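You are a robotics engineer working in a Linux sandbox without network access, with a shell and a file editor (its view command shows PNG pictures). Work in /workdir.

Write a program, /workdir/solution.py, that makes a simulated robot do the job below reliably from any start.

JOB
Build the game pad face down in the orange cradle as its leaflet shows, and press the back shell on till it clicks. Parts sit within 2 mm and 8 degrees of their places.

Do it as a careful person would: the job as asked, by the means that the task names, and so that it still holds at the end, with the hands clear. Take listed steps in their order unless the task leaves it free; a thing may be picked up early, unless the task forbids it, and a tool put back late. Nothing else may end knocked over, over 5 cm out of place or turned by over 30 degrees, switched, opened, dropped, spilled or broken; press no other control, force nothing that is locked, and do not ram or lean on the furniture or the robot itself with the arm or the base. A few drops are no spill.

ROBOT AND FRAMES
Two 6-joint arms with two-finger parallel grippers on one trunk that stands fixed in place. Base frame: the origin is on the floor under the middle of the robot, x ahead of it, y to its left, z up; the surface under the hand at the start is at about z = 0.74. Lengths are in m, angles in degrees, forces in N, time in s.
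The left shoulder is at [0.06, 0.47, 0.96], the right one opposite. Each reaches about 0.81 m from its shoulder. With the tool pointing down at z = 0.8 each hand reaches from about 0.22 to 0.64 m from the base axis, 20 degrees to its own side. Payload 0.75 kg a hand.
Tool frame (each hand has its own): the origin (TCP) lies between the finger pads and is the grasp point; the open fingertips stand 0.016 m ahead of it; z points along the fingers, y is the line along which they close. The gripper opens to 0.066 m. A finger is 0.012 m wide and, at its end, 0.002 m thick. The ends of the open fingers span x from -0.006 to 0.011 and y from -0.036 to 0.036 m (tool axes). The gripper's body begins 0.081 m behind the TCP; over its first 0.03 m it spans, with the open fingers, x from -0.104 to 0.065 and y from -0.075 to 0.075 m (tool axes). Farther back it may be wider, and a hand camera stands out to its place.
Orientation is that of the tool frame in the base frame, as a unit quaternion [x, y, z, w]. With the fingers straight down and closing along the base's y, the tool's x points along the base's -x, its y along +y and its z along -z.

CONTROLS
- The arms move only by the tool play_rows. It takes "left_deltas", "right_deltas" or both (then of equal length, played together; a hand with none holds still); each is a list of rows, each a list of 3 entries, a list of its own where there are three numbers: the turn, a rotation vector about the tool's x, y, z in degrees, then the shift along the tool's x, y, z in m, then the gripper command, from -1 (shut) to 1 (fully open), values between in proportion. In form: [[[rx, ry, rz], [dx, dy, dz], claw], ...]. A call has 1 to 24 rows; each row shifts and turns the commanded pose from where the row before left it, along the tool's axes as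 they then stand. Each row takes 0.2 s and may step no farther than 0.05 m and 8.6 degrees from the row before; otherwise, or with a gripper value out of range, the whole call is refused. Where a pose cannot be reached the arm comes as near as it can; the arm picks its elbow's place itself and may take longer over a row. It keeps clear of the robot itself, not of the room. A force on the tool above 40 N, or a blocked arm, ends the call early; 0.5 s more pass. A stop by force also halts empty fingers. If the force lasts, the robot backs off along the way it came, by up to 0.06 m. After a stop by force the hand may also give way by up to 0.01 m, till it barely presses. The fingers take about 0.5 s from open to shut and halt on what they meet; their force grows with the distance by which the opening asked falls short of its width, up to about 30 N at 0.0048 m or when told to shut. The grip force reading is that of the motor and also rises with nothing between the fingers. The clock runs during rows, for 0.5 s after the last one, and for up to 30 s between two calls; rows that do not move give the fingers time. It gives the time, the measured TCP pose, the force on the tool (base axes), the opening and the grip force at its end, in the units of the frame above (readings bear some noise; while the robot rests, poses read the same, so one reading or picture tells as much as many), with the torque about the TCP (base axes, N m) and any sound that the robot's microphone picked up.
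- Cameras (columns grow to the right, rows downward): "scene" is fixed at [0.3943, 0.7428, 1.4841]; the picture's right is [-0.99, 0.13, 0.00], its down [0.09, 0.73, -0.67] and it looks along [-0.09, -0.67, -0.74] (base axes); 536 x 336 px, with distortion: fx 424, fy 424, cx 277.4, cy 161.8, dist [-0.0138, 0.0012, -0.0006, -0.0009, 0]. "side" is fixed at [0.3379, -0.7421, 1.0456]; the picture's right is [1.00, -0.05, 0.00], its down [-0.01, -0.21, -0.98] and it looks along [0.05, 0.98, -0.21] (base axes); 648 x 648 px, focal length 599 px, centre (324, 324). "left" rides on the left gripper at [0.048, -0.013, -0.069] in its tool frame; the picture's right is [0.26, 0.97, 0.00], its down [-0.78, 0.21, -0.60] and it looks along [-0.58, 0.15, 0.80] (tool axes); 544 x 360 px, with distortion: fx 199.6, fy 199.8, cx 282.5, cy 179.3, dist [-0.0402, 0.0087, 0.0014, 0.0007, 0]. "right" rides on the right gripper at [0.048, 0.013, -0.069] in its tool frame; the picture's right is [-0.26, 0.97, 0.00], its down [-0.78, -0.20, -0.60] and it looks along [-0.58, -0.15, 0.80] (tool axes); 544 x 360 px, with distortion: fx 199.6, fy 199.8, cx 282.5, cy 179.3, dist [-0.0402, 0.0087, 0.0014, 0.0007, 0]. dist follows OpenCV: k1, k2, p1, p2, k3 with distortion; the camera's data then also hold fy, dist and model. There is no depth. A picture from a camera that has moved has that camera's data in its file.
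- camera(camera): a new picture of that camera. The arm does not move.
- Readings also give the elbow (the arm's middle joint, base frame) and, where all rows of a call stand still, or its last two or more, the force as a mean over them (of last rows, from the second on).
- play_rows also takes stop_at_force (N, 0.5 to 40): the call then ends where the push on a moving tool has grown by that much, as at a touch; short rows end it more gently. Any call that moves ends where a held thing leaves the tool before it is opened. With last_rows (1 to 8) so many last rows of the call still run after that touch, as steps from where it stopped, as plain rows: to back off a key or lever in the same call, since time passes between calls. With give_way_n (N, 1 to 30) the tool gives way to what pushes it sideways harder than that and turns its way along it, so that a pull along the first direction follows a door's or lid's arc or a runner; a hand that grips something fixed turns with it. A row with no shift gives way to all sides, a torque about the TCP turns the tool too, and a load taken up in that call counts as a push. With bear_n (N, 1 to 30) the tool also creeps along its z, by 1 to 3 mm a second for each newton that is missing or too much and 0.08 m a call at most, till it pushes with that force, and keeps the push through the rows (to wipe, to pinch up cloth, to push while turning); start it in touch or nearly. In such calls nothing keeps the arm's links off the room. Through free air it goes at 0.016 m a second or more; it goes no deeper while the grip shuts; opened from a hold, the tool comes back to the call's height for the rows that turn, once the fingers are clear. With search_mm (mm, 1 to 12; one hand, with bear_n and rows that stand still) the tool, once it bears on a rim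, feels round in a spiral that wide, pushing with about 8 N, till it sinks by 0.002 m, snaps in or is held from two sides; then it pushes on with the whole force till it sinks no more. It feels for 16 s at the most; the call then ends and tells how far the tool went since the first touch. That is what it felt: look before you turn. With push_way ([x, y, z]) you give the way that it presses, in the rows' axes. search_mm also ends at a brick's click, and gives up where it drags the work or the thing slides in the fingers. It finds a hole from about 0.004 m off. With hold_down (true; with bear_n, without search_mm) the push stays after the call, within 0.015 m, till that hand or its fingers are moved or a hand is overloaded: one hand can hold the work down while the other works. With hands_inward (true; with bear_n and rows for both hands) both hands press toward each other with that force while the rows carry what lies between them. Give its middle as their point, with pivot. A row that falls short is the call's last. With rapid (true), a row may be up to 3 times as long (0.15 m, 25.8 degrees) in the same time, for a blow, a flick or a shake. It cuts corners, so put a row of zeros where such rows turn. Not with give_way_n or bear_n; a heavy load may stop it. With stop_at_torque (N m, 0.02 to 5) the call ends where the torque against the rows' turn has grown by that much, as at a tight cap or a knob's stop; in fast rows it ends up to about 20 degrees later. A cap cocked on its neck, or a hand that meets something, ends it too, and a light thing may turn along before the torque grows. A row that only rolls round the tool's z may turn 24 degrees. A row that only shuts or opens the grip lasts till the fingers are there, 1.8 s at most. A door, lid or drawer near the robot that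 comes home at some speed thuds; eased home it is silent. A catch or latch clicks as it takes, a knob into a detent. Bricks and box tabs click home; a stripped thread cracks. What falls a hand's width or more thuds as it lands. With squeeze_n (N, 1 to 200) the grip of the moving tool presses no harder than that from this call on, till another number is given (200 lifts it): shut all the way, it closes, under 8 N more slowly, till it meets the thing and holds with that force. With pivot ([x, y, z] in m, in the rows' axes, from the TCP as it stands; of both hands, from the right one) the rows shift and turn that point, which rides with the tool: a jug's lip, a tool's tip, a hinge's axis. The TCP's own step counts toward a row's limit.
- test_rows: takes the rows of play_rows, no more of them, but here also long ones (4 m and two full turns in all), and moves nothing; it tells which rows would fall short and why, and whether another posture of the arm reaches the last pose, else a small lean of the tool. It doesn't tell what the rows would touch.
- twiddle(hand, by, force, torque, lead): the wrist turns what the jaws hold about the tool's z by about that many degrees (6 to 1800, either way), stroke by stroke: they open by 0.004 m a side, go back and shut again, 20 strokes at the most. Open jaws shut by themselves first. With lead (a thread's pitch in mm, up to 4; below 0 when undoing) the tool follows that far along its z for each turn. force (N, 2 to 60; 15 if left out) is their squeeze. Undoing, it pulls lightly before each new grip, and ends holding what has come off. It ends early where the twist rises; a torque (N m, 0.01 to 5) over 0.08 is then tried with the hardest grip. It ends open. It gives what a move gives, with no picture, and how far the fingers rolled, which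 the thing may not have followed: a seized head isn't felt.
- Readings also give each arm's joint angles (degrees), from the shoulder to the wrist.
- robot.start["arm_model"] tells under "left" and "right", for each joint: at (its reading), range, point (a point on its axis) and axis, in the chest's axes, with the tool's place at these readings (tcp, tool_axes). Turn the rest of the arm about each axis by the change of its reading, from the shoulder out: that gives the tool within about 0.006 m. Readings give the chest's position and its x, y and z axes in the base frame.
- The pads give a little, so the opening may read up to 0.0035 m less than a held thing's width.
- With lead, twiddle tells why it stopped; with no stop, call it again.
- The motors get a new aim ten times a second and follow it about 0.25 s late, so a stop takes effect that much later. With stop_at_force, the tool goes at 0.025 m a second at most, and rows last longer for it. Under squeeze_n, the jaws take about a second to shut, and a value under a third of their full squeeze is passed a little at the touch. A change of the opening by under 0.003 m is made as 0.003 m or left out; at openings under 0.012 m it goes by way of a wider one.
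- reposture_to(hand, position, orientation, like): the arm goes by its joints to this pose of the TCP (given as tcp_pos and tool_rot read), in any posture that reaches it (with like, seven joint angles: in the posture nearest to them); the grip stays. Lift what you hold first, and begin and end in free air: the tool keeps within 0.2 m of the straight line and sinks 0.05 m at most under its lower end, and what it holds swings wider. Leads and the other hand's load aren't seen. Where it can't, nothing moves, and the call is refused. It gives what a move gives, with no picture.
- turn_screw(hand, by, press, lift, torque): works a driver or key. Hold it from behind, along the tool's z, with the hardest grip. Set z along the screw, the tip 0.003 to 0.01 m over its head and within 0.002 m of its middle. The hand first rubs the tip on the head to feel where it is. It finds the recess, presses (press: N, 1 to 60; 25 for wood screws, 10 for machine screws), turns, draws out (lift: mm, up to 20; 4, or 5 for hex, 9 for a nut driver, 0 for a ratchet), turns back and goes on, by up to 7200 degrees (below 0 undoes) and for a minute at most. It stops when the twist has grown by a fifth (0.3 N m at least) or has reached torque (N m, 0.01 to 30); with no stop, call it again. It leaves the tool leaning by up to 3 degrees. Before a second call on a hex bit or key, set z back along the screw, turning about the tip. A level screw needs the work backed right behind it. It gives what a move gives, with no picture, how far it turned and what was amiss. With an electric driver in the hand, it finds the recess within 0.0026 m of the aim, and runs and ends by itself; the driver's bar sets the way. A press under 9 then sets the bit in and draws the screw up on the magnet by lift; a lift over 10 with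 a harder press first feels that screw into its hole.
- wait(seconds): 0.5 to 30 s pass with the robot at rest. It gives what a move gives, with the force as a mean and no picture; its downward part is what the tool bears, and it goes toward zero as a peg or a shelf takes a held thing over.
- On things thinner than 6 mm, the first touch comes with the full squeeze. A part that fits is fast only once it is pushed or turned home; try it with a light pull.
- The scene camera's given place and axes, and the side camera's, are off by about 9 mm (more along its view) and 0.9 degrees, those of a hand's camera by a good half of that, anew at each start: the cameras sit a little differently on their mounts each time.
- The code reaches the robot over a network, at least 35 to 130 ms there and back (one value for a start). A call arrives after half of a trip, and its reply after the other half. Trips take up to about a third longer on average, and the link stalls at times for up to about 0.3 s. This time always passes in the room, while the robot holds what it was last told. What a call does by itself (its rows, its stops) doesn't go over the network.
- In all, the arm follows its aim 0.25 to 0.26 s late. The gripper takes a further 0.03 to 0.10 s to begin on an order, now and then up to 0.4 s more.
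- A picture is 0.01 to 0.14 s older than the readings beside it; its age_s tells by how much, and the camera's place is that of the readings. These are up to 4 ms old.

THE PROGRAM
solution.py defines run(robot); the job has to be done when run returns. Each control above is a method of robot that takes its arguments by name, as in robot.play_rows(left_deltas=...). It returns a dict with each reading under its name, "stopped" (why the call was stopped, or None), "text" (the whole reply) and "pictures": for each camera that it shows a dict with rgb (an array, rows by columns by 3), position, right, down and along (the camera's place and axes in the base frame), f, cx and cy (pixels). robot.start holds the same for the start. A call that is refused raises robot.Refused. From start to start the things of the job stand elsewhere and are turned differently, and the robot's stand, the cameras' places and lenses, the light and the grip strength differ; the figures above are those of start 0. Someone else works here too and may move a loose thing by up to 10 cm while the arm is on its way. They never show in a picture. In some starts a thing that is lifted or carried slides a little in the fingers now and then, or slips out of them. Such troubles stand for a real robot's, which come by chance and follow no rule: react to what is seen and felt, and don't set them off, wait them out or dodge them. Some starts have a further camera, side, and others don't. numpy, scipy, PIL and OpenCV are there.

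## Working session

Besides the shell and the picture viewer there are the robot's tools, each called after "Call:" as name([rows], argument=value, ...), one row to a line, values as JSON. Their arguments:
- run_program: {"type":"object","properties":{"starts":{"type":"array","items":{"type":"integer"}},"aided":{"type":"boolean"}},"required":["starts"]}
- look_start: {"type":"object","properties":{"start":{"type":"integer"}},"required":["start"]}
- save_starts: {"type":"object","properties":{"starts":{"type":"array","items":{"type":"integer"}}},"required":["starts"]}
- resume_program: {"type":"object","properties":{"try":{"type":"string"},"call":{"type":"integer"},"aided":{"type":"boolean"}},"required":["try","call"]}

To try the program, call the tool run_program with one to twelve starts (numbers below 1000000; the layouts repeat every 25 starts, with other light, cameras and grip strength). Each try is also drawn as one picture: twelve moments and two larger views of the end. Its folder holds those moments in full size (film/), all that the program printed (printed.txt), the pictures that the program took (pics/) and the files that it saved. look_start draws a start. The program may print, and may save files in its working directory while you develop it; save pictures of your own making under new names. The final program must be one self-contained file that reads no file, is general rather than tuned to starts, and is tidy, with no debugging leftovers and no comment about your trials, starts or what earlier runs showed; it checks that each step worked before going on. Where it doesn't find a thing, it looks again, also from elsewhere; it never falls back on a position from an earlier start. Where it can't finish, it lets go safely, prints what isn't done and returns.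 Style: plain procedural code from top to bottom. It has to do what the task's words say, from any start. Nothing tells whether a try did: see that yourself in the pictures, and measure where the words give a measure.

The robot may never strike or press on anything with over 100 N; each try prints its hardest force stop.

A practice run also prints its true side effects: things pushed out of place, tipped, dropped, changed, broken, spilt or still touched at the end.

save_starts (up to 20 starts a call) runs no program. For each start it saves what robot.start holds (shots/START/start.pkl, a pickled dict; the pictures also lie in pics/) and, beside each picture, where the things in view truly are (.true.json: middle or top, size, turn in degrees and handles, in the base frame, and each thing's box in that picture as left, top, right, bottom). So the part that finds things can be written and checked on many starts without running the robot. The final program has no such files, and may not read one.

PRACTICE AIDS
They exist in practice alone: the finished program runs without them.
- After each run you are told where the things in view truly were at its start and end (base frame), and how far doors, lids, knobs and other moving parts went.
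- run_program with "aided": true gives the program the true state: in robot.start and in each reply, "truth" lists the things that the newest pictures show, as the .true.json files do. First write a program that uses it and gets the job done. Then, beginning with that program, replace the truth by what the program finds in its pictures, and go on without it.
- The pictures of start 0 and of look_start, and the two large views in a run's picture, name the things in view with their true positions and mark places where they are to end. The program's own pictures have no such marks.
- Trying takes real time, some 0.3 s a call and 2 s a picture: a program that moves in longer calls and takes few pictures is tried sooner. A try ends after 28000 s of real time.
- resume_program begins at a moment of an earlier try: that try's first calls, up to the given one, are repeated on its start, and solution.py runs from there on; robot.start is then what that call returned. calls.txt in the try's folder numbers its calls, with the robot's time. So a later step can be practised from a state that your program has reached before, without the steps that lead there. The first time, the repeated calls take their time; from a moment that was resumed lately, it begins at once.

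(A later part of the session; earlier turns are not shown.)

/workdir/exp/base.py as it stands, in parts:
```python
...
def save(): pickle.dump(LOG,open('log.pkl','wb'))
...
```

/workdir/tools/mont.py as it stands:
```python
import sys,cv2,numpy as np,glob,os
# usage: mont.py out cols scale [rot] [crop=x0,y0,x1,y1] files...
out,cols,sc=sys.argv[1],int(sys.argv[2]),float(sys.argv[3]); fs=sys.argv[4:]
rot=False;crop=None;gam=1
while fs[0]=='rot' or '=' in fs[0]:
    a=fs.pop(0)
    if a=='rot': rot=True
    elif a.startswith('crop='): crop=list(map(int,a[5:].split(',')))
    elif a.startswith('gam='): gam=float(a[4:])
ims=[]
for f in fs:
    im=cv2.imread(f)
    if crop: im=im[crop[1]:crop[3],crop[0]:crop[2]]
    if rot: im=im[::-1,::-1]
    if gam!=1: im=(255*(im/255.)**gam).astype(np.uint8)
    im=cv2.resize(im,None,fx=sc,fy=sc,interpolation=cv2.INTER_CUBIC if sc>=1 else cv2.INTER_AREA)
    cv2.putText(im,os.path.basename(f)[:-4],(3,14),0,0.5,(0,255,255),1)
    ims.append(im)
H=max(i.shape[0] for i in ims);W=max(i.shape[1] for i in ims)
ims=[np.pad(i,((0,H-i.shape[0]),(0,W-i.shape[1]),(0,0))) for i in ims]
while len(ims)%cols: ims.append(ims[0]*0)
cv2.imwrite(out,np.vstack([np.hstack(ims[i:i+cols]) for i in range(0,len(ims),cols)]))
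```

```bash
cd /workdir && cmp solution.py exp/final061.py && echo same && wc -l solution.py && sed -n 1,80p solution.py
```

```text
same
2151 solution.py
from functools import cache
from itertools import permutations, product
from operator import attrgetter
from types import SimpleNamespace

import cv2
import numpy as np
from scipy.spatial.transform import Rotation

MM = 0.001
TABLE_Z = 0.74
HANDS = ("left", "right")
UP = np.array([0.0, 0.0, 1.0])


# ---------------------------------------------------------------- poses

def rot(axis, degrees):
    c, s = np.cos(np.radians(degrees)), np.sin(np.radians(degrees))
    i, j = {"x": (1, 2), "y": (2, 0), "z": (0, 1)}[axis]
    pose = np.eye(4)
    pose[i, i], pose[i, j], pose[j, i], pose[j, j] = c, -s, s, c
    return pose


def shift(x, y, z):
    pose = np.eye(4)
    pose[:3, 3] = x, y, z
    return pose


def make_pose(axes, origin):
    pose = np.eye(4)
    pose[:3, :3], pose[:3, 3] = axes, origin
    return pose


def inverse(pose):
    return make_pose(pose[:3, :3].T, -pose[:3, :3].T @ pose[:3, 3])


def apply(pose, points):
    return np.asarray(points) @ pose[:3, :3].T + pose[:3, 3]


def from_twist(twist):
    """Pose of a rotation vector (radians) followed by a translation."""
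    return make_pose(cv2.Rodrigues(np.array(twist[:3], float))[0], twist[3:])


def to_twist(pose):
    return np.r_[Rotation.from_matrix(pose[:3, :3]).as_rotvec(), pose[:3, 3]]


def adjoint(pose):
    """Matrix that takes a small twist from the pose's own frame to the frame it is given in."""
    matrix = np.kron(np.eye(2), pose[:3, :3])
    matrix[3:, :3] = np.cross(pose[:3, 3], pose[:3, :3].T).T
    return matrix


def twist_scale(degrees, millimetres):
    return np.r_[np.radians(np.ones(3) * degrees), np.ones(3) * millimetres * MM]


def variance(degrees, millimetres):
    return np.diag(twist_scale(degrees, millimetres) ** 2)


def norm(vector):
    return float(np.linalg.norm(vector))


def wrap(degrees, period=360.0):
    return (degrees + period / 2) % period - period / 2


def yaw_of(pose):
    return float(np.degrees(np.arctan2(pose[1, 0], pose[0, 0])))
```

Call:
run_program(starts=[1100,1101,1102,1103,1104,1105,1106,1107,1108,1109,1110,1111])

```text
start 1100: the program ran to its end; ended at 563 s after 405 calls; force stops 0; side effects: none; picture: runs/081_start1100/film.png
truly, at the start (base frame, m): front shell middle [0.373, 0.131, 0.752], turned -89.0 degrees; direction key middle [0.48, 0.375, 0.747], turned 54.0 degrees; pad button middle [0.243, 0.044, 0.747], turned 41.0 degrees; pad button middle [0.535, 0.14, 0.747], turned -109.0 degrees; pad button middle [0.576, -0.074, 0.747], turned 21.0 degrees; pad button middle [0.291, -0.179, 0.747], turned 47.0 degrees; menu key middle [0.542, -0.032, 0.747], turned 83.0 degrees; menu key middle [0.336, 0.267, 0.747], turned 60.0 degrees; direction contact pad middle [0.382, 0.313, 0.742], turned -91.0 degrees; button contact pad middle [0.254, 0.179, 0.748], turned -77.0 degrees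; menu contact pad middle [0.304, 0.068, 0.742], turned -69.0 degrees; pad circuit board middle [0.275, -0.066, 0.753], turned -83.0 degrees; back shell middle [0.375, -0.085, 0.748], turned -76.0 degrees; pink cloth middle [0.466, 0.483, 0.759], its own corners [[0.438, 0.444, 0.741], [0.393, 0.515, 0.76], [0.396, 0.457, 0.757], [0.597, 0.419, 0.757]], 23% lying open; clock oscillator middle [0.415, -0.275, 0.751], turned -90.0 degrees; leaflet middle [0.734, 0.038, 0.873], turned -83.0 degrees
truly, at the end (base frame, m): front shell middle [0.463, 0.035, 0.763], turned -90.0 degrees; direction key middle [0.463, -0.009, 0.755], turned -90.0 degrees; pad button middle [0.473, 0.091, 0.755], turned 128.0 degrees; pad button middle [0.473, 0.071, 0.755], turned -27.0 degrees; pad button middle [0.453, 0.091, 0.755], turned 25.0 degrees; pad button middle [0.453, 0.071, 0.755], turned -11.0 degrees; menu key middle [0.451, 0.045, 0.755], turned 90.0 degrees; menu key middle [0.451, 0.026, 0.755], turned 90.0 degrees; direction contact pad middle [0.463, -0.01, 0.765], turned 90.0 degrees; button contact pad middle [0.463, 0.081, 0.765], turned 90.0 degrees; menu contact pad middle [0.457, 0.036, 0.765], turned -90.0 degrees; pad circuit board middle [0.462, 0.036, 0.772], turned -90.0 degrees; back shell middle [0.463, 0.035, 0.774], turned -90.0 degrees; memory module middle [0.36, -0.435, 0.757], turned -90.0 degrees; memory module middle [0.415, -0.435, 0.757], turned -90.0 degrees; relay middle [0.415, -0.34, 0.758], turned -90.0 degrees
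The game pad is built and its back shell has clicked home.

start 1101: the program ran to its end; ended at 618 s after 461 calls; force stops 0; side effects: none; picture: runs/081_start1101/film.png
truly, at the start (base frame, m): front shell middle [0.358, 0.082, 0.752], turned -96.0 degrees; direction key middle [0.479, 0.237, 0.747], turned -80.0 degrees; pad button middle [0.227, -0.079, 0.747], turned 67.0 degrees; pad button middle [0.455, 0.12, 0.747], turned -156.0 degrees; pad button middle [0.354, -0.24, 0.747], turned 46.0 degrees; pad button middle [0.513, -0.125, 0.747], turned -52.0 degrees; menu key middle [0.323, 0.219, 0.747], turned 103.0 degrees; menu key middle [0.557, 0.007, 0.747], turned 53.0 degrees; direction contact pad middle [0.263, 0.099, 0.75], turned -70.0 degrees; button contact pad middle [0.279, 0.027, 0.75], turned -87.0 degrees; menu contact pad middle [0.247, -0.031, 0.742], turned -111.0 degrees; pad circuit board middle [0.265, -0.186, 0.753], turned -73.0 degrees; back shell middle [0.358, -0.111, 0.748], turned 88.0 degrees; pink cloth middle [0.466, 0.383, 0.759], its own corners [[0.438, 0.345, 0.741], [0.393, 0.415, 0.76], [0.396, 0.358, 0.757], [0.597, 0.32, 0.757]], 23% lying open; leaflet middle [0.729, 0.019, 0.873], turned -77.0 degrees
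truly, at the end (base frame, m): front shell middle [0.463, -0.065, 0.763], turned -90.0 degrees; direction key middle [0.463, -0.11, 0.755], turned -90.0 degrees; pad button middle [0.473, -0.01, 0.755], turned 177.0 degrees; pad button middle [0.473, -0.03, 0.755], turned 37.0 degrees; pad button middle [0.452, -0.01, 0.755], turned -111.0 degrees; pad button middle [0.453, -0.03, 0.755], turned -67.0 degrees; menu key middle [0.452, -0.075, 0.755], turned 90.0 degrees; menu key middle [0.452, -0.056, 0.755], turned -90.0 degrees; button contact pad middle [0.463, -0.02, 0.765], turned -90.0 degrees; menu contact pad middle [0.457, -0.065, 0.765], turned -90.0 degrees; pad circuit board middle [0.463, -0.066, 0.772], turned -90.0 degrees; back shell middle [0.463, -0.065, 0.774], turned 90.0 degrees; relay middle [0.415, -0.44, 0.758], turned -90.0 degrees; memory module middle [0.36, -0.535, 0.757], turned -90.0 degrees; clock oscillator middle [0.415, -0.375, 0.751], turned -90.0 degrees; contact cleaner can middle [0.283, 0.615, 0.792], turned -90.0 degrees
The game pad is built and its back shell has clicked home.

start 1102: the program ran to its end; ended at 633 s after 449 calls; force stops 0; side effects: none; picture: runs/081_start1102/film.png
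truly, at the start (base frame, m): front shell middle [0.391, 0.059, 0.752], turned -91.0 degrees; direction key middle [0.294, 0.199, 0.747], turned 86.0 degrees; pad button middle [0.283, -0.276, 0.747], turned -124.0 degrees; pad button middle [0.571, -0.027, 0.747], turned 9.0 degrees; pad button middle [0.332, 0.135, 0.747], turned -47.0 degrees; pad button middle [0.547, 0.04, 0.747], turned 56.0 degrees; menu key middle [0.496, 0.183, 0.747], turned -68.0 degrees; menu key middle [0.367, 0.17, 0.747], turned 17.0 degrees; direction contact pad middle [0.278, 0.101, 0.75], turned -80.0 degrees; button contact pad middle [0.261, 0.032, 0.75], turned -102.0 degrees; menu contact pad middle [0.323, 0.041, 0.742], turned -94.0 degrees; pad circuit board middle [0.278, -0.161, 0.753], turned -95.0 degrees; back shell middle [0.362, -0.204, 0.748], turned -85.0 degrees; pink cloth middle [0.466, 0.383, 0.759], its own corners [[0.438, 0.345, 0.741], [0.393, 0.415, 0.76], [0.396, 0.358, 0.757], [0.597, 0.32, 0.757]], 23% lying open; leaflet middle [0.726, 0.04, 0.873], turned -99.0 degrees; clock oscillator middle [0.415, -0.375, 0.751], turned -90.0 degrees
truly, at the end (base frame, m): front shell middle [0.463, -0.065, 0.763], turned -90.0 degrees; direction key middle [0.463, -0.11, 0.755], turned 90.0 degrees; pad button middle [0.473, -0.01, 0.755], turned 136.0 degrees; pad button middle [0.473, -0.03, 0.755], turned -26.0 degrees; pad button middle [0.453, -0.01, 0.755], turned -103.0 degrees; pad button middle [0.453, -0.03, 0.755], turned 68.0 degrees; menu key middle [0.452, -0.075, 0.755], turned -90.0 degrees; menu key middle [0.452, -0.055, 0.755], turned 90.0 degrees; direction contact pad middle [0.463, -0.11, 0.765], turned -90.0 degrees; button contact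 pad middle [0.463, -0.02, 0.765], turned 90.0 degrees; menu contact pad middle [0.458, -0.065, 0.765], turned -90.0 degrees; pad circuit board middle [0.463, -0.065, 0.772], turned -90.0 degrees; back shell middle [0.463, -0.065, 0.774], turned 90.0 degrees; relay middle [0.415, -0.44, 0.758], turned -90.0 degrees; memory module middle [0.36, -0.535, 0.757], turned -90.0 degrees; clock oscillator middle [0.415, -0.375, 0.751], turned -90.0 degrees
The game pad is built and its back shell has clicked home.

start 1103: the program ran to its end; ended at 633 s after 451 calls; force stops 0; side effects: none; picture: runs/081_start1103/film.png
truly, at the start (base frame, m): front shell middle [0.437, 0.163, 0.752], turned -103.0 degrees; direction key middle [0.592, -0.025, 0.747], turned 121.0 degrees; pad button middle [0.28, 0.04, 0.747], turned 29.0 degrees; pad button middle [0.445, -0.175, 0.747], turned -163.0 degrees; pad button middle [0.612, 0.033, 0.747], turned 21.0 degrees; pad button middle [0.59, 0.114, 0.747], turned -19.0 degrees; menu key middle [0.563, -0.112, 0.747], turned 34.0 degrees; menu key middle [0.536, 0.183, 0.747], turned -168.0 degrees; direction contact pad middle [0.301, 0.25, 0.742], turned -77.0 degrees; button contact pad middle [0.335, 0.178, 0.748], turned -105.0 degrees; menu contact pad middle [0.336, 0.071, 0.748], turned -96.0 degrees; pad circuit board middle [0.311, -0.062, 0.753], turned -88.0 degrees; back shell middle [0.401, -0.061, 0.748], turned -84.0 degrees; clock oscillator middle [0.465, -0.275, 0.751], turned -90.0 degrees; relay middle [0.465, -0.34, 0.758], turned -90.0 degrees; program chip middle [0.52, -0.275, 0.749], turned -90.0 degrees
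truly, at the end (base frame, m): front shell middle [0.513, 0.036, 0.763], turned -90.0 degrees; direction key middle [0.512, -0.01, 0.755], turned 90.0 degrees; pad button middle [0.523, 0.091, 0.755], turned 3.0 degrees; pad button middle [0.523, 0.07, 0.755], turned 76.0 degrees; pad button middle [0.502, 0.091, 0.755], turned 95.0 degrees; pad button middle [0.502, 0.07, 0.755], turned -12.0 degrees; menu key middle [0.502, 0.045, 0.755], turned -90.0 degrees; menu key middle [0.501, 0.026, 0.755], turned 90.0 degrees; direction contact pad middle [0.512, -0.01, 0.765], turned 90.0 degrees; button contact pad middle [0.513, 0.08, 0.765], turned -90.0 degrees; menu contact pad middle [0.507, 0.035, 0.765], turned -90.0 degrees; pad circuit board middle [0.512, 0.036, 0.772], turned -90.0 degrees; back shell middle [0.513, 0.036, 0.774], turned -90.0 degrees; memory module middle [0.41, -0.435, 0.757], turned -90.0 degrees; memory module middle [0.465, -0.435, 0.757], turned -90.0 degrees; relay middle [0.465, -0.34, 0.758], turned -90.0 degrees
The game pad is built and its back shell has clicked home.

start 1104: the program ran to its end; ended at 760 s after 508 calls; force stops 0; side effects: none; picture: runs/081_start1104/film.png
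truly, at the start (base frame, m): front shell middle [0.443, 0.17, 0.752], turned -94.0 degrees; direction key middle [0.614, -0.145, 0.747], turned 80.0 degrees; pad button middle [0.557, -0.231, 0.747], turned -65.0 degrees; pad button middle [0.605, -0.05, 0.747], turned 147.0 degrees; pad button middle [0.39, -0.282, 0.747], turned -73.0 degrees; pad button middle [0.541, 0.094, 0.747], turned -74.0 degrees; menu key middle [0.279, 0.11, 0.747], turned -136.0 degrees; menu key middle [0.628, 0.13, 0.747], turned 43.0 degrees; direction contact pad middle [0.356, 0.125, 0.746], turned -73.0 degrees; button contact pad middle [0.326, 0.035, 0.75], turned -71.0 degrees; menu contact pad middle [0.418, -0.013, 0.742], turned -66.0 degrees; pad circuit board middle [0.305, -0.166, 0.753], turned -97.0 degrees; back shell middle [0.42, -0.14, 0.748], turned -79.0 degrees; pink cloth middle [0.516, 0.383, 0.759], its own corners [[0.488, 0.344, 0.741], [0.443, 0.415, 0.76], [0.446, 0.357, 0.757], [0.647, 0.319, 0.757]], 23% lying open
truly, at the end (base frame, m): front shell middle [0.513, -0.065, 0.763], turned -90.0 degrees; direction key middle [0.513, -0.11, 0.755], turned 0.0 degrees; pad button middle [0.523, -0.01, 0.755], turned -22.0 degrees; pad button middle [0.523, -0.03, 0.755], turned 176.0 degrees; pad button middle [0.503, -0.01, 0.755], turned 131.0 degrees; pad button middle [0.503, -0.03, 0.755], turned -82.0 degrees; menu key middle [0.502, -0.056, 0.755], turned -90.0 degrees; menu key middle [0.502, -0.075, 0.755], turned 90.0 degrees; direction contact pad middle [0.513, -0.11, 0.765], turned 90.0 degrees; button contact pad middle [0.513, -0.02, 0.765], turned -90.0 degrees; menu contact pad middle [0.508, -0.065, 0.765], turned -90.0 degrees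; pad circuit board middle [0.513, -0.065, 0.772], turned -90.0 degrees; back shell middle [0.513, -0.065, 0.774], turned -90.0 degrees; contact cleaner can middle [0.333, 0.615, 0.792], turned -90.0 degrees; memory module middle [0.41, -0.535, 0.757], turned -90.0 degrees; relay middle [0.465, -0.44, 0.758], turned -90.0 degrees
The orange button has slipped out of the fingers.
The game pad is built and its back shell has clicked home.

start 1105: the program ran to its end; ended at 737 s after 509 calls; force stops 0; side effects: none; picture: runs/081_start1105/film.png
truly, at the start (base frame, m): front shell middle [0.408, 0.095, 0.752], turned -88.0 degrees; direction key middle [0.511, 0.219, 0.747], turned 161.0 degrees; pad button middle [0.478, 0.159, 0.747], turned 6.0 degrees; pad button middle [0.347, -0.184, 0.747], turned -23.0 degrees; pad button middle [0.588, -0.01, 0.747], turned 59.0 degrees; pad button middle [0.62, -0.046, 0.747], turned 71.0 degrees; menu key middle [0.346, 0.267, 0.747], turned 76.0 degrees; menu key middle [0.481, 0.277, 0.747], turned 54.0 degrees; direction contact pad middle [0.324, 0.215, 0.749], turned -88.0 degrees; button contact pad middle [0.414, 0.223, 0.742], turned -84.0 degrees; menu contact pad middle [0.321, 0.12, 0.75], turned -64.0 degrees; pad circuit board middle [0.321, -0.061, 0.753], turned -97.0 degrees; back shell middle [0.428, -0.117, 0.748], turned -87.0 degrees; clock oscillator middle [0.465, -0.275, 0.751], turned -90.0 degrees; program chip middle [0.52, -0.275, 0.749], turned -90.0 degrees; relay middle [0.465, -0.34, 0.758], turned -90.0 degrees
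truly, at the end (base frame, m): front shell middle [0.513, 0.035, 0.763], turned -90.0 degrees; direction key middle [0.513, -0.009, 0.755], turned 90.0 degrees; pad button middle [0.523, 0.091, 0.755], turned 47.0 degrees; pad button middle [0.523, 0.071, 0.755], turned 165.0 degrees; pad button middle [0.502, 0.09, 0.755], turned -113.0 degrees; pad button middle [0.502, 0.07, 0.755], turned -23.0 degrees; menu key middle [0.501, 0.045, 0.755], turned -90.0 degrees; menu key middle [0.502, 0.026, 0.755], turned -90.0 degrees; direction contact pad middle [0.513, -0.009, 0.765], turned 90.0 degrees; button contact pad middle [0.513, 0.081, 0.765], turned 90.0 degrees; menu contact pad middle [0.508, 0.036, 0.765], turned -90.0 degrees; pad circuit board middle [0.513, 0.036, 0.772], turned -90.0 degrees; back shell middle [0.513, 0.035, 0.774], turned -90.0 degrees; memory module middle [0.41, -0.435, 0.757], turned -90.0 degrees; memory module middle [0.465, -0.435, 0.757], turned -90.0 degrees; relay middle [0.465, -0.34, 0.758], turned -90.0 degrees
The game pad is built and its back shell has clicked home.

start 1106: the program ran to its end; ended at 584 s after 406 calls; force stops 0; side effects: none; picture: runs/081_start1106/film.png
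truly, at the start (base frame, m): front shell middle [0.535, 0.232, 0.752], turned 21.0 degrees; direction key middle [0.468, 0.078, 0.747], turned -91.0 degrees; pad button middle [0.383, -0.275, 0.747], turned 61.0 degrees; pad button middle [0.54, -0.142, 0.747], turned 48.0 degrees; pad button middle [0.578, -0.097, 0.747], turned 46.0 degrees; pad button middle [0.225, -0.093, 0.747], turned 88.0 degrees; menu key middle [0.224, 0.028, 0.747], turned -74.0 degrees; menu key middle [0.537, -0.003, 0.747], turned -136.0 degrees; direction contact pad middle [0.369, 0.004, 0.742], turned -74.0 degrees; button contact pad middle [0.297, 0.027, 0.748], turned -95.0 degrees; menu contact pad middle [0.254, -0.037, 0.747], turned -100.0 degrees; pad circuit board middle [0.274, -0.167, 0.753], turned -89.0 degrees; back shell middle [0.362, -0.127, 0.748], turned -76.0 degrees; pink cloth middle [0.466, 0.383, 0.759], its own corners [[0.438, 0.344, 0.741], [0.393, 0.415, 0.76], [0.396, 0.357, 0.757], [0.597, 0.319, 0.757]], 23% lying open; clock oscillator middle [0.415, -0.375, 0.751], turned -90.0 degrees
truly, at the end (base frame, m): front shell middle [0.463, -0.065, 0.763], turned -90.0 degrees; direction key middle [0.463, -0.11, 0.755], turned 90.0 degrees; pad button middle [0.473, -0.01, 0.755], turned -147.0 degrees; pad button middle [0.473, -0.03, 0.755], turned -13.0 degrees; pad button middle [0.453, -0.01, 0.755], turned 50.0 degrees; pad button middle [0.453, -0.03, 0.755], turned -116.0 degrees; menu key middle [0.452, -0.075, 0.755], turned 90.0 degrees; menu key middle [0.452, -0.056, 0.755], turned -90.0 degrees; direction contact pad middle [0.463, -0.11, 0.765], turned -89.0 degrees; button contact pad middle [0.463, -0.02, 0.765], turned -90.0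 degrees; menu contact pad middle [0.458, -0.066, 0.765], turned -90.0 degrees; pad circuit board middle [0.463, -0.065, 0.772], turned -90.0 degrees; back shell middle [0.463, -0.065, 0.774], turned 90.0 degrees; relay middle [0.415, -0.44, 0.758], turned -90.0 degrees; clock oscillator middle [0.415, -0.375, 0.751], turned -90.0 degrees; memory module middle [0.36, -0.535, 0.757], turned -90.0 degrees
The game pad is built and its back shell has clicked home.

start 1107: the program ran to its end; ended at 543 s after 415 calls; force stops 0; side effects: none; picture: runs/081_start1107/film.png
truly, at the start (base frame, m): front shell middle [0.351, 0.159, 0.752], turned 19.0 degrees; direction key middle [0.486, -0.361, 0.747], turned -176.0 degrees; pad button middle [0.209, -0.279, 0.747], turned 162.0 degrees; pad button middle [0.566, -0.163, 0.747], turned -123.0 degrees; pad button middle [0.311, -0.388, 0.747], turned -110.0 degrees; pad button middle [0.583, -0.205, 0.747], turned 19.0 degrees; menu key middle [0.463, 0.038, 0.747], turned 32.0 degrees; menu key middle [0.56, -0.11, 0.747], turned -171.0 degrees; direction contact pad middle [0.357, -0.013, 0.742], turned -128.0 degrees; button contact pad middle [0.359, -0.115, 0.742], turned -96.0 degrees; menu contact pad middle [0.261, -0.094, 0.748], turned -93.0 degrees; pad circuit board middle [0.258, -0.282, 0.753], turned -91.0 degrees; back shell middle [0.346, -0.256, 0.748], turned 94.0 degrees; pink cloth middle [0.466, 0.283, 0.759], its own corners [[0.438, 0.245, 0.741], [0.393, 0.315, 0.76], [0.396, 0.258, 0.757], [0.597, 0.22, 0.757]], 23% lying open; clock oscillator middle [0.415, -0.475, 0.751], turned -90.0 degrees; program chip middle [0.47, -0.475, 0.749], turned -90.0 degrees
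truly, at the end (base frame, m): front shell middle [0.463, -0.165, 0.763], turned -90.0 degrees; direction key middle [0.463, -0.21, 0.755], turned -90.0 degrees; pad button middle [0.473, -0.11, 0.755], turned -58.0 degrees; pad button middle [0.472, -0.13, 0.755], turned -112.0 degrees; pad button middle [0.453, -0.11, 0.755], turned 23.0 degrees; pad button middle [0.453, -0.13, 0.755], turned 5.0 degrees; menu key middle [0.452, -0.175, 0.755], turned -90.0 degrees; menu key middle [0.452, -0.156, 0.755], turned -91.0 degrees; direction contact pad middle [0.462, -0.21, 0.765], turned -90.0 degrees; button contact pad middle [0.462, -0.12, 0.765], turned 90.0 degrees; menu contact pad middle [0.458, -0.165, 0.765], turned -89.0 degrees; pad circuit board middle [0.462, -0.165, 0.772], turned -90.0 degrees; back shell middle [0.463, -0.165, 0.774], turned 90.0 degrees; contact cleaner can middle [0.283, 0.515, 0.792], turned -90.0 degrees; clock oscillator middle [0.415, -0.475, 0.751], turned -90.0 degrees; grease pot middle [0.283, 0.577, 0.765], turned -90.0 degrees
The game pad is built and its back shell has clicked home.

start 1108: the program ran to its end; ended at 639 s after 446 calls; force stops 0; side effects: none; picture: runs/081_start1108/film.png
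truly, at the start (base frame, m): front shell middle [0.357, 0.136, 0.752], turned -90.0 degrees; direction key middle [0.225, 0.027, 0.747], turned -83.0 degrees; pad button middle [0.411, -0.103, 0.747], turned -120.0 degrees; pad button middle [0.49, 0.28, 0.747], turned -167.0 degrees; pad button middle [0.433, -0.179, 0.747], turned 5.0 degrees; pad button middle [0.545, -0.111, 0.747], turned -160.0 degrees; menu key middle [0.469, -0.096, 0.747], turned 31.0 degrees; menu key middle [0.504, 0.165, 0.747], turned -179.0 degrees; direction contact pad middle [0.311, 0.295, 0.742], turned -118.0 degrees; button contact pad middle [0.263, 0.14, 0.749], turned -94.0 degrees; menu contact pad middle [0.278, 0.07, 0.749], turned -96.0 degrees; pad circuit board middle [0.281, -0.08, 0.753], turned -91.0 degrees; back shell middle [0.353, -0.065, 0.748], turned -90.0 degrees; clock oscillator middle [0.415, -0.275, 0.751], turned -90.0 degrees; program chip middle [0.47, -0.275, 0.749], turned -90.0 degrees; relay middle [0.415, -0.34, 0.758], turned -90.0 degrees
truly, at the end (base frame, m): front shell middle [0.463, 0.036, 0.763], turned -90.0 degrees; direction key middle [0.463, -0.009, 0.755], turned 90.0 degrees; pad button middle [0.473, 0.091, 0.755], turned -138.0 degrees; pad button middle [0.473, 0.071, 0.755], turned -75.0 degrees; pad button middle [0.452, 0.091, 0.755], turned -138.0 degrees; pad button middle [0.453, 0.071, 0.755], turned 152.0 degrees; menu key middle [0.452, 0.045, 0.755], turned -90.0 degrees; menu key middle [0.452, 0.026, 0.755], turned 90.0 degrees; direction contact pad middle [0.463, -0.009, 0.765], turned 90.0 degrees; button contact pad middle [0.463, 0.081, 0.765], turned 90.0 degrees; menu contact pad middle [0.457, 0.036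, 0.765], turned -90.0 degrees; pad circuit board middle [0.463, 0.035, 0.772], turned -90.0 degrees; back shell middle [0.463, 0.036, 0.774], turned -90.0 degrees; memory module middle [0.36, -0.435, 0.757], turned -90.0 degrees; memory module middle [0.415, -0.435, 0.757], turned -90.0 degrees; relay middle [0.415, -0.34, 0.758], turned -90.0 degrees
The game pad is built and its back shell has clicked home.

start 1109: the program ran to its end; ended at 719 s after 485 calls; force stops 0; side effects: none; picture: runs/081_start1109/film.png
truly, at the start (base frame, m): front shell middle [0.431, 0.213, 0.752], turned -134.0 degrees; direction key middle [0.569, 0.162, 0.747], turned 116.0 degrees; pad button middle [0.342, -0.074, 0.747], turned 4.0 degrees; pad button middle [0.577, 0.045, 0.747], turned 65.0 degrees; pad button middle [0.561, -0.104, 0.747], turned -88.0 degrees; pad button middle [0.542, -0.265, 0.747], turned -11.0 degrees; menu key middle [0.602, 0.229, 0.747], turned 141.0 degrees; menu key middle [0.495, -0.207, 0.747], turned -45.0 degrees; direction contact pad middle [0.365, 0.057, 0.742], turned -116.0 degrees; button contact pad middle [0.293, 0.099, 0.748], turned -89.0 degrees; menu contact pad middle [0.26, -0.011, 0.742], turned -82.0 degrees; pad circuit board middle [0.246, -0.161, 0.75], turned -90.0 degrees; back shell middle [0.35, -0.2, 0.748], turned -96.0 degrees; pink cloth middle [0.466, 0.383, 0.759], its own corners [[0.438, 0.344, 0.741], [0.393, 0.415, 0.76], [0.396, 0.357, 0.757], [0.597, 0.319, 0.757]], 23% lying open; clock oscillator middle [0.415, -0.375, 0.751], turned -90.0 degrees; program chip middle [0.47, -0.375, 0.749], turned -90.0 degrees
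truly, at the end (base frame, m): front shell middle [0.463, -0.065, 0.763], turned -90.0 degrees; direction key middle [0.463, -0.11, 0.755], turned 90.0 degrees; pad button middle [0.472, -0.01, 0.755], turned -2.0 degrees; pad button middle [0.473, -0.031, 0.755], turned -113.0 degrees; pad button middle [0.452, -0.011, 0.755], turned -80.0 degrees; pad button middle [0.452, -0.031, 0.755], turned -20.0 degrees; menu key middle [0.452, -0.075, 0.755], turned 90.0 degrees; menu key middle [0.452, -0.056, 0.755], turned 90.0 degrees; direction contact pad middle [0.463, -0.11, 0.765], turned 90.0 degrees; button contact pad middle [0.462, -0.021, 0.765], turned -90.0 degrees; menu contact pad middle [0.458, -0.065, 0.765], turned -90.0 degrees; pad circuit board middle [0.463, -0.065, 0.772], turned -90.0 degrees; back shell middle [0.463, -0.065, 0.774], turned 90.0 degrees; relay middle [0.415, -0.44, 0.758], turned -90.0 degrees; memory module middle [0.36, -0.535, 0.757], turned -90.0 degrees; clock oscillator middle [0.415, -0.375, 0.751], turned -90.0 degrees
The game pad is built and its back shell has clicked home.

start 1110: the program ran to its end; ended at 661 s after 467 calls; force stops 0; side effects: none; picture: runs/081_start1110/film.png
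truly, at the start (base frame, m): front shell middle [0.365, 0.12, 0.752], turned -84.0 degrees; direction key middle [0.503, 0.241, 0.747], turned 47.0 degrees; pad button middle [0.547, -0.167, 0.747], turned 11.0 degrees; pad button middle [0.473, 0.186, 0.747], turned 175.0 degrees; pad button middle [0.538, -0.095, 0.747], turned -76.0 degrees; pad button middle [0.499, -0.12, 0.747], turned -124.0 degrees; menu key middle [0.56, 0.156, 0.747], turned -169.0 degrees; menu key middle [0.403, 0.353, 0.747], turned 153.0 degrees; direction contact pad middle [0.336, 0.258, 0.742], turned -112.0 degrees; button contact pad middle [0.286, 0.165, 0.742], turned -85.0 degrees; menu contact pad middle [0.255, 0.057, 0.747], turned -93.0 degrees; pad circuit board middle [0.248, -0.063, 0.751], turned -88.0 degrees; back shell middle [0.358, -0.09, 0.748], turned 84.0 degrees; pink cloth middle [0.466, 0.483, 0.759], its own corners [[0.438, 0.444, 0.741], [0.393, 0.515, 0.76], [0.396, 0.457, 0.757], [0.597, 0.419, 0.757]], 23% lying open; leaflet middle [0.727, 0.084, 0.873], turned -100.0 degrees; clock oscillator middle [0.415, -0.275, 0.751], turned -90.0 degrees
truly, at the end (base frame, m): front shell middle [0.463, 0.035, 0.763], turned -90.0 degrees; direction key middle [0.462, -0.01, 0.755], turned -90.0 degrees; pad button middle [0.473, 0.091, 0.755], turned 125.0 degrees; pad button middle [0.472, 0.07, 0.755], turned 104.0 degrees; pad button middle [0.452, 0.09, 0.755], turned -46.0 degrees; pad button middle [0.452, 0.071, 0.755], turned -109.0 degrees; menu key middle [0.452, 0.045, 0.755], turned -90.0 degrees; menu key middle [0.452, 0.026, 0.755], turned -90.0 degrees; direction contact pad middle [0.463, -0.01, 0.765], turned 90.0 degrees; button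 contact pad middle [0.463, 0.08, 0.765], turned 90.0 degrees; menu contact pad middle [0.458, 0.035, 0.765], turned -89.0 degrees; pad circuit board middle [0.462, 0.035, 0.772], turned -90.0 degrees; back shell middle [0.463, 0.035, 0.774], turned 90.0 degrees; memory module middle [0.36, -0.435, 0.757], turned -90.0 degrees; memory module middle [0.415, -0.435, 0.757], turned -90.0 degrees; relay middle [0.415, -0.34, 0.758], turned -90.0 degrees
The game pad is built and its back shell has clicked home.

start 1111: the program ran to its end; ended at 531 s after 405 calls; force stops 0; side effects: none; picture: runs/081_start1111/film.png
truly, at the start (base frame, m): front shell middle [0.394, 0.083, 0.752], turned -102.0 degrees; direction key middle [0.563, -0.011, 0.747], turned -137.0 degrees; pad button middle [0.583, -0.187, 0.747], turned -128.0 degrees; pad button middle [0.486, -0.212, 0.747], turned 83.0 degrees; pad button middle [0.539, -0.083, 0.747], turned -97.0 degrees; pad button middle [0.615, -0.277, 0.747], turned -32.0 degrees; menu key middle [0.525, -0.18, 0.747], turned -94.0 degrees; menu key middle [0.491, 0.07, 0.747], turned -114.0 degrees; direction contact pad middle [0.287, 0.16, 0.742], turned -76.0 degrees; button contact pad middle [0.249, 0.026, 0.748], turned -80.0 degrees; menu contact pad middle [0.266, -0.049, 0.75], turned -86.0 degrees; pad circuit board middle [0.268, -0.2, 0.753], turned -100.0 degrees; back shell middle [0.367, -0.147, 0.748], turned -82.0 degrees; clock oscillator middle [0.415, -0.375, 0.751], turned -90.0 degrees; program chip middle [0.47, -0.375, 0.749], turned -90.0 degrees; relay middle [0.415, -0.44, 0.758], turned -90.0 degrees
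truly, at the end (base frame, m): front shell middle [0.463, -0.065, 0.763], turned -90.0 degrees; direction key middle [0.463, -0.11, 0.755], turned 180.0 degrees; pad button middle [0.472, -0.011, 0.755], turned -34.0 degrees; pad button middle [0.473, -0.031, 0.755], turned 172.0 degrees; pad button middle [0.453, -0.01, 0.755], turned -93.0 degrees; pad button middle [0.453, -0.031, 0.755], turned -40.0 degrees; menu key middle [0.452, -0.056, 0.755], turned -90.0 degrees; menu key middle [0.452, -0.075, 0.755], turned -89.0 degrees; direction contact pad middle [0.463, -0.11, 0.765], turned -90.0 degrees; button contact pad middle [0.463, -0.02, 0.765], turned 90.0 degrees; menu contact pad middle [0.458, -0.065, 0.765], turned -91.0 degrees; pad circuit board middle [0.463, -0.065, 0.772], turned -90.0 degrees; back shell middle [0.463, -0.065, 0.774], turned 90.0 degrees; relay middle [0.415, -0.44, 0.758], turned -90.0 degrees; memory module middle [0.36, -0.535, 0.757], turned -90.0 degrees; clock oscillator middle [0.415, -0.375, 0.751], turned -90.0 degrees
The game pad is built and its back shell has clicked home.
```

```bash
cd /workdir && ls runs/081_start1101 runs/081_start1101/film && ls runs/081_start1101/pics | grep png | wc -l && ls runs/081_start1101/pics | grep png | tail -40 && cat runs/081_start1101/printed.txt
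```

```text
runs/081_start1101:
calls.txt
film
film.png
pics
printed.txt
solution.py

runs/081_start1101/film:
00_0s.png
01_28s.png
02_69s.png
03_91s.png
04_114s.png
05_146s.png
06_207s.png
07_258s.png
08_323s.png
09_400s.png
10_553s.png
11_618s.png
135
361_right.png
363_right.png
366_right.png
368_right.png
371_right.png
373_right.png
378_right.png
380_right.png
382_right.png
394_right.png
396_right.png
398_right.png
401_right.png
403_right.png
407_right.png
411_right.png
413_right.png
423_right.png
426_right.png
428_right.png
432_right.png
434_right.png
438_right.png
440_right.png
442_right.png
452_right.png
455_right.png
458_right.png
460_right.png
464_right.png
466_right.png
469_right.png
478_right.png
481_right.png
483_right.png
487_right.png
489_right.png
492_right.png
500_right.png
502_right.png
The game pad is built and its back shell has clicked home.
src035: menu keys own gate/inside; run 034 aided 12/12 (423-434)
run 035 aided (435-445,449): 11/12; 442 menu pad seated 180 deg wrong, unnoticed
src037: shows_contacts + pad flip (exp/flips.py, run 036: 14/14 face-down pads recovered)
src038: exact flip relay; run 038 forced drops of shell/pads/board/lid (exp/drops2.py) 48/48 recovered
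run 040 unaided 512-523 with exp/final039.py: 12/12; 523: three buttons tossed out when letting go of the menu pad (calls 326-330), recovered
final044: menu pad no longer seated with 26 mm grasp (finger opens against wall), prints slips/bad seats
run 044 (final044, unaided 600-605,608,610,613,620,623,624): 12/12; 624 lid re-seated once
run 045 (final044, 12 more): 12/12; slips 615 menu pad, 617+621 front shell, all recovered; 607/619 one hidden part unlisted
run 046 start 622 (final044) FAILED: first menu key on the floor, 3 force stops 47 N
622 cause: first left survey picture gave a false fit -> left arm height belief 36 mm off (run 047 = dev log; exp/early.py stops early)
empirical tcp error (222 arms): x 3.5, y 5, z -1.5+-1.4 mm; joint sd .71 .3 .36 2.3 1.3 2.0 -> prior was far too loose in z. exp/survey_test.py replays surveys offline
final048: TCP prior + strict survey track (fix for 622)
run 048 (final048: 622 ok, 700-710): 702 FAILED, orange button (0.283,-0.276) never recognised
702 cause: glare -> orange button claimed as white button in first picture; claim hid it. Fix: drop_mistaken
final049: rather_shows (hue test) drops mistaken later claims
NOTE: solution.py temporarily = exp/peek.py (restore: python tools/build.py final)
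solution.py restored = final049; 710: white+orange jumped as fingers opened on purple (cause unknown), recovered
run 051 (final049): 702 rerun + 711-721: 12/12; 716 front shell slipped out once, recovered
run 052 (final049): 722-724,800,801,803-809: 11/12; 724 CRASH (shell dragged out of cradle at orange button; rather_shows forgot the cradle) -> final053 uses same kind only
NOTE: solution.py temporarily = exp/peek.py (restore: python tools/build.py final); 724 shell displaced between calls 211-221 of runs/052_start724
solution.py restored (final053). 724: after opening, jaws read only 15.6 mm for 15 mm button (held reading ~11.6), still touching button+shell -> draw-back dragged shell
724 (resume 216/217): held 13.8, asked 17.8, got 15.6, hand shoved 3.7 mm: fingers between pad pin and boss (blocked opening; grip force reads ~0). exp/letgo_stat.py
src055: 724 also drags the shell with a full opening (pinch between pad pin and boss) -> pinch_cost in easiest_turn; no reopen logic
NOTE: solution.py temporarily a dev build (restore: python tools/build.py final)
run 056: forced shell drags (exp/dragged.py) 6/6 recovered; solution.py = final055
run 057 (final055, 802,810-820): 11/12; 817 FAILED: nothing fitted (no touch); 811 dir pad slipped twice; 815 orange re-seated
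NOTE: solution.py temporarily a dev build (restore: python tools/build.py final)
817 cause: half-hidden front shell claimed as back shell in first picture (exp/dbg817.py)
final058: rivals() (similar size) for hue overrule + forget rivals before 2nd search; solution.py = final058
NOTE: solution.py temporarily an experiment (restore: python tools/build.py final); 715/710: neighbours jump when a finger opens against pad pin? exp/jolt.py
run 064 (final058: 817 rerun, 821-824, 900-906): 12/12; 902 back shell slipped, recovered; solution.py = final058
run 065 (final058: 907-918): 12/12; 911 orange button twice unseated + slip; 917 purple/dir/menu keys re-seated; 908 dir key unlisted
917: at purple button (pics 308->318) menu keys flung 12 cm, dir key flipped
NOTE: solution.py temporarily an experiment (restore: python tools/build.py final)
tools/pic2call.py RUN picA picB maps picture numbers to call numbers (they differ!)
917: resume 273 = finger touches shell (lean 31, heading 0), opening 274/275 blocked -> shell pops
src060: pin_cost (exact finger-pin room) in plan + easiest_turn replaces pinch_cost (exp/pinplan.py; old src in exp/src058)
solution.py = final060 (pin_cost)
run 074 (final060: reruns 917 911 710 715 724 815 + untried 919-924): 12/12; 917 dir pad slipped; 724 lid re-seated; 919 purple re-seated
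NOTE: solution.py temporarily an experiment (restore: python tools/build.py final); 919: purple flipped while dir pad was set (calls 332-340)
919: rub of dir pad rolled the shell 3 deg, dropped back, purple hopped (mild; left as is); solution.py = final060
run 078 (final060: 1000-1011): 12/12; 1005 one force stop 40 N; 1006 white+orange re-seated
NOTE: solution.py temporarily an experiment (restore: python tools/build.py final); 1006 hop in calls 248-256 (251 rub, 253 open)
src061: jolt_cost (pins + wall) replaces pin_cost; old src in exp/src060
solution.py = final061 (jolt_cost). final060 was 24/24 (18 untried); 1005 stop probably at pad pick beside rest block
```

View /workdir/runs/081_start1101/film.png

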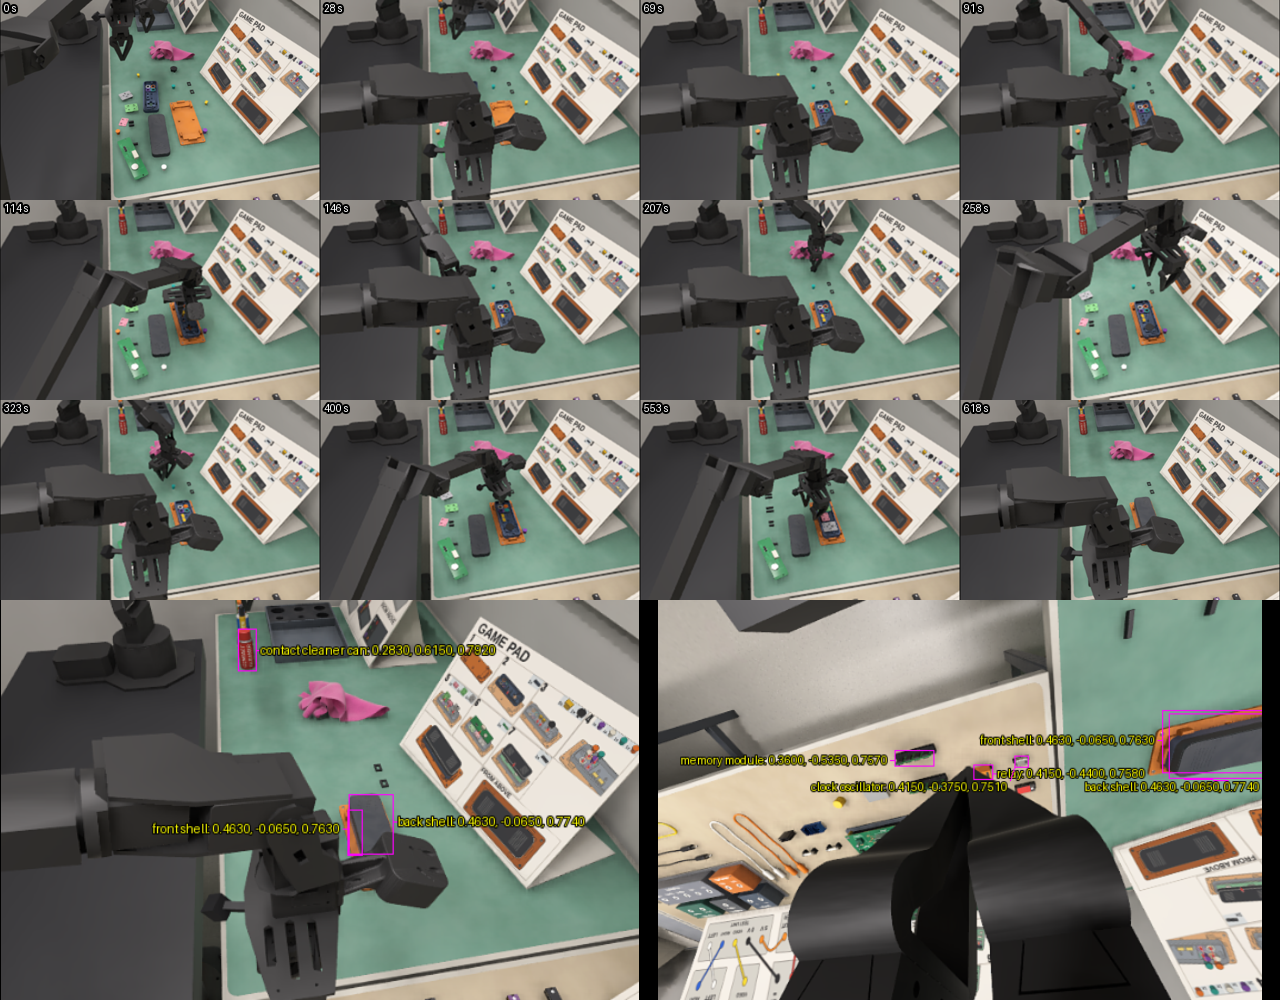

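Call:
run_program(starts=[1024])

```text
start 1024: the program ran to its end; ended at 722 s after 515 calls; force stops 0; side effects: none; picture: runs/082_start1024/film.png
truly, at the start (base frame, m): front shell middle [0.426, 0.033, 0.752], turned -96.0 degrees; direction key middle [0.54, 0.101, 0.747], turned 2.0 degrees; pad button middle [0.6, -0.168, 0.747], turned 75.0 degrees; pad button middle [0.542, -0.192, 0.747], turned -171.0 degrees; pad button middle [0.598, -0.029, 0.747], turned -54.0 degrees; pad button middle [0.614, 0.02, 0.747], turned -74.0 degrees; menu key middle [0.552, 0.22, 0.747], turned 107.0 degrees; menu key middle [0.465, 0.142, 0.747], turned 171.0 degrees; direction contact pad middle [0.318, 0.082, 0.748], turned -101.0 degrees; button contact pad middle [0.334, 0.018, 0.75], turned -103.0 degrees; menu contact pad middle [0.32, -0.054, 0.75], turned -100.0 degrees; pad circuit board middle [0.328, -0.2, 0.753], turned -79.0 degrees; back shell middle [0.414, -0.177, 0.748], turned -90.0 degrees; clock oscillator middle [0.465, -0.375, 0.751], turned -90.0 degrees; program chip middle [0.52, -0.375, 0.749], turned -90.0 degrees; relay middle [0.465, -0.44, 0.758], turned -90.0 degrees
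truly, at the end (base frame, m): front shell middle [0.513, -0.065, 0.763], turned -90.0 degrees; direction key middle [0.512, -0.11, 0.755], turned 0.0 degrees; pad button middle [0.522, -0.01, 0.755], turned -59.0 degrees; pad button middle [0.522, -0.03, 0.755], turned -140.0 degrees; pad button middle [0.502, -0.01, 0.755], turned -19.0 degrees; pad button middle [0.502, -0.03, 0.755], turned 77.0 degrees; menu key middle [0.502, -0.075, 0.755], turned -90.0 degrees; menu key middle [0.502, -0.056, 0.755], turned -90.0 degrees; direction contact pad middle [0.513, -0.11, 0.765], turned -90.0 degrees; button contact pad middle [0.513, -0.02, 0.765], turned -90.0 degrees; menu contact pad middle [0.507, -0.065, 0.765], turned -90.0 degrees; pad circuit board middle [0.512, -0.065, 0.772], turned -90.0 degrees; back shell middle [0.513, -0.065, 0.774], turned 90.0 degrees; contact cleaner can middle [0.333, 0.615, 0.792], turned -90.0 degrees; memory module middle [0.41, -0.535, 0.757], turned -90.0 degrees; relay middle [0.465, -0.44, 0.758], turned -90.0 degrees
The second menu key has slipped out of the fingers.
The game pad is built and its back shell has clicked home.
```

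```bash
cd /workdir && python tools/mont.py exp/m1101.png 2 1.3 runs/081_start1101/pics/{428,432,434,438}_right.png && python - <<'E'
from PIL import Image
im=Image.open('/workdir/runs/081_start1101/film/10_553s.png'); print(im.size)
w,h=im.size
im.crop((int(w*.45),int(h*.35),int(w*.72),int(h*.8))).resize((900,940),Image.LANCZOS).save('/workdir/exp/m1101b.png')
E
```

```text
(640, 400)
```

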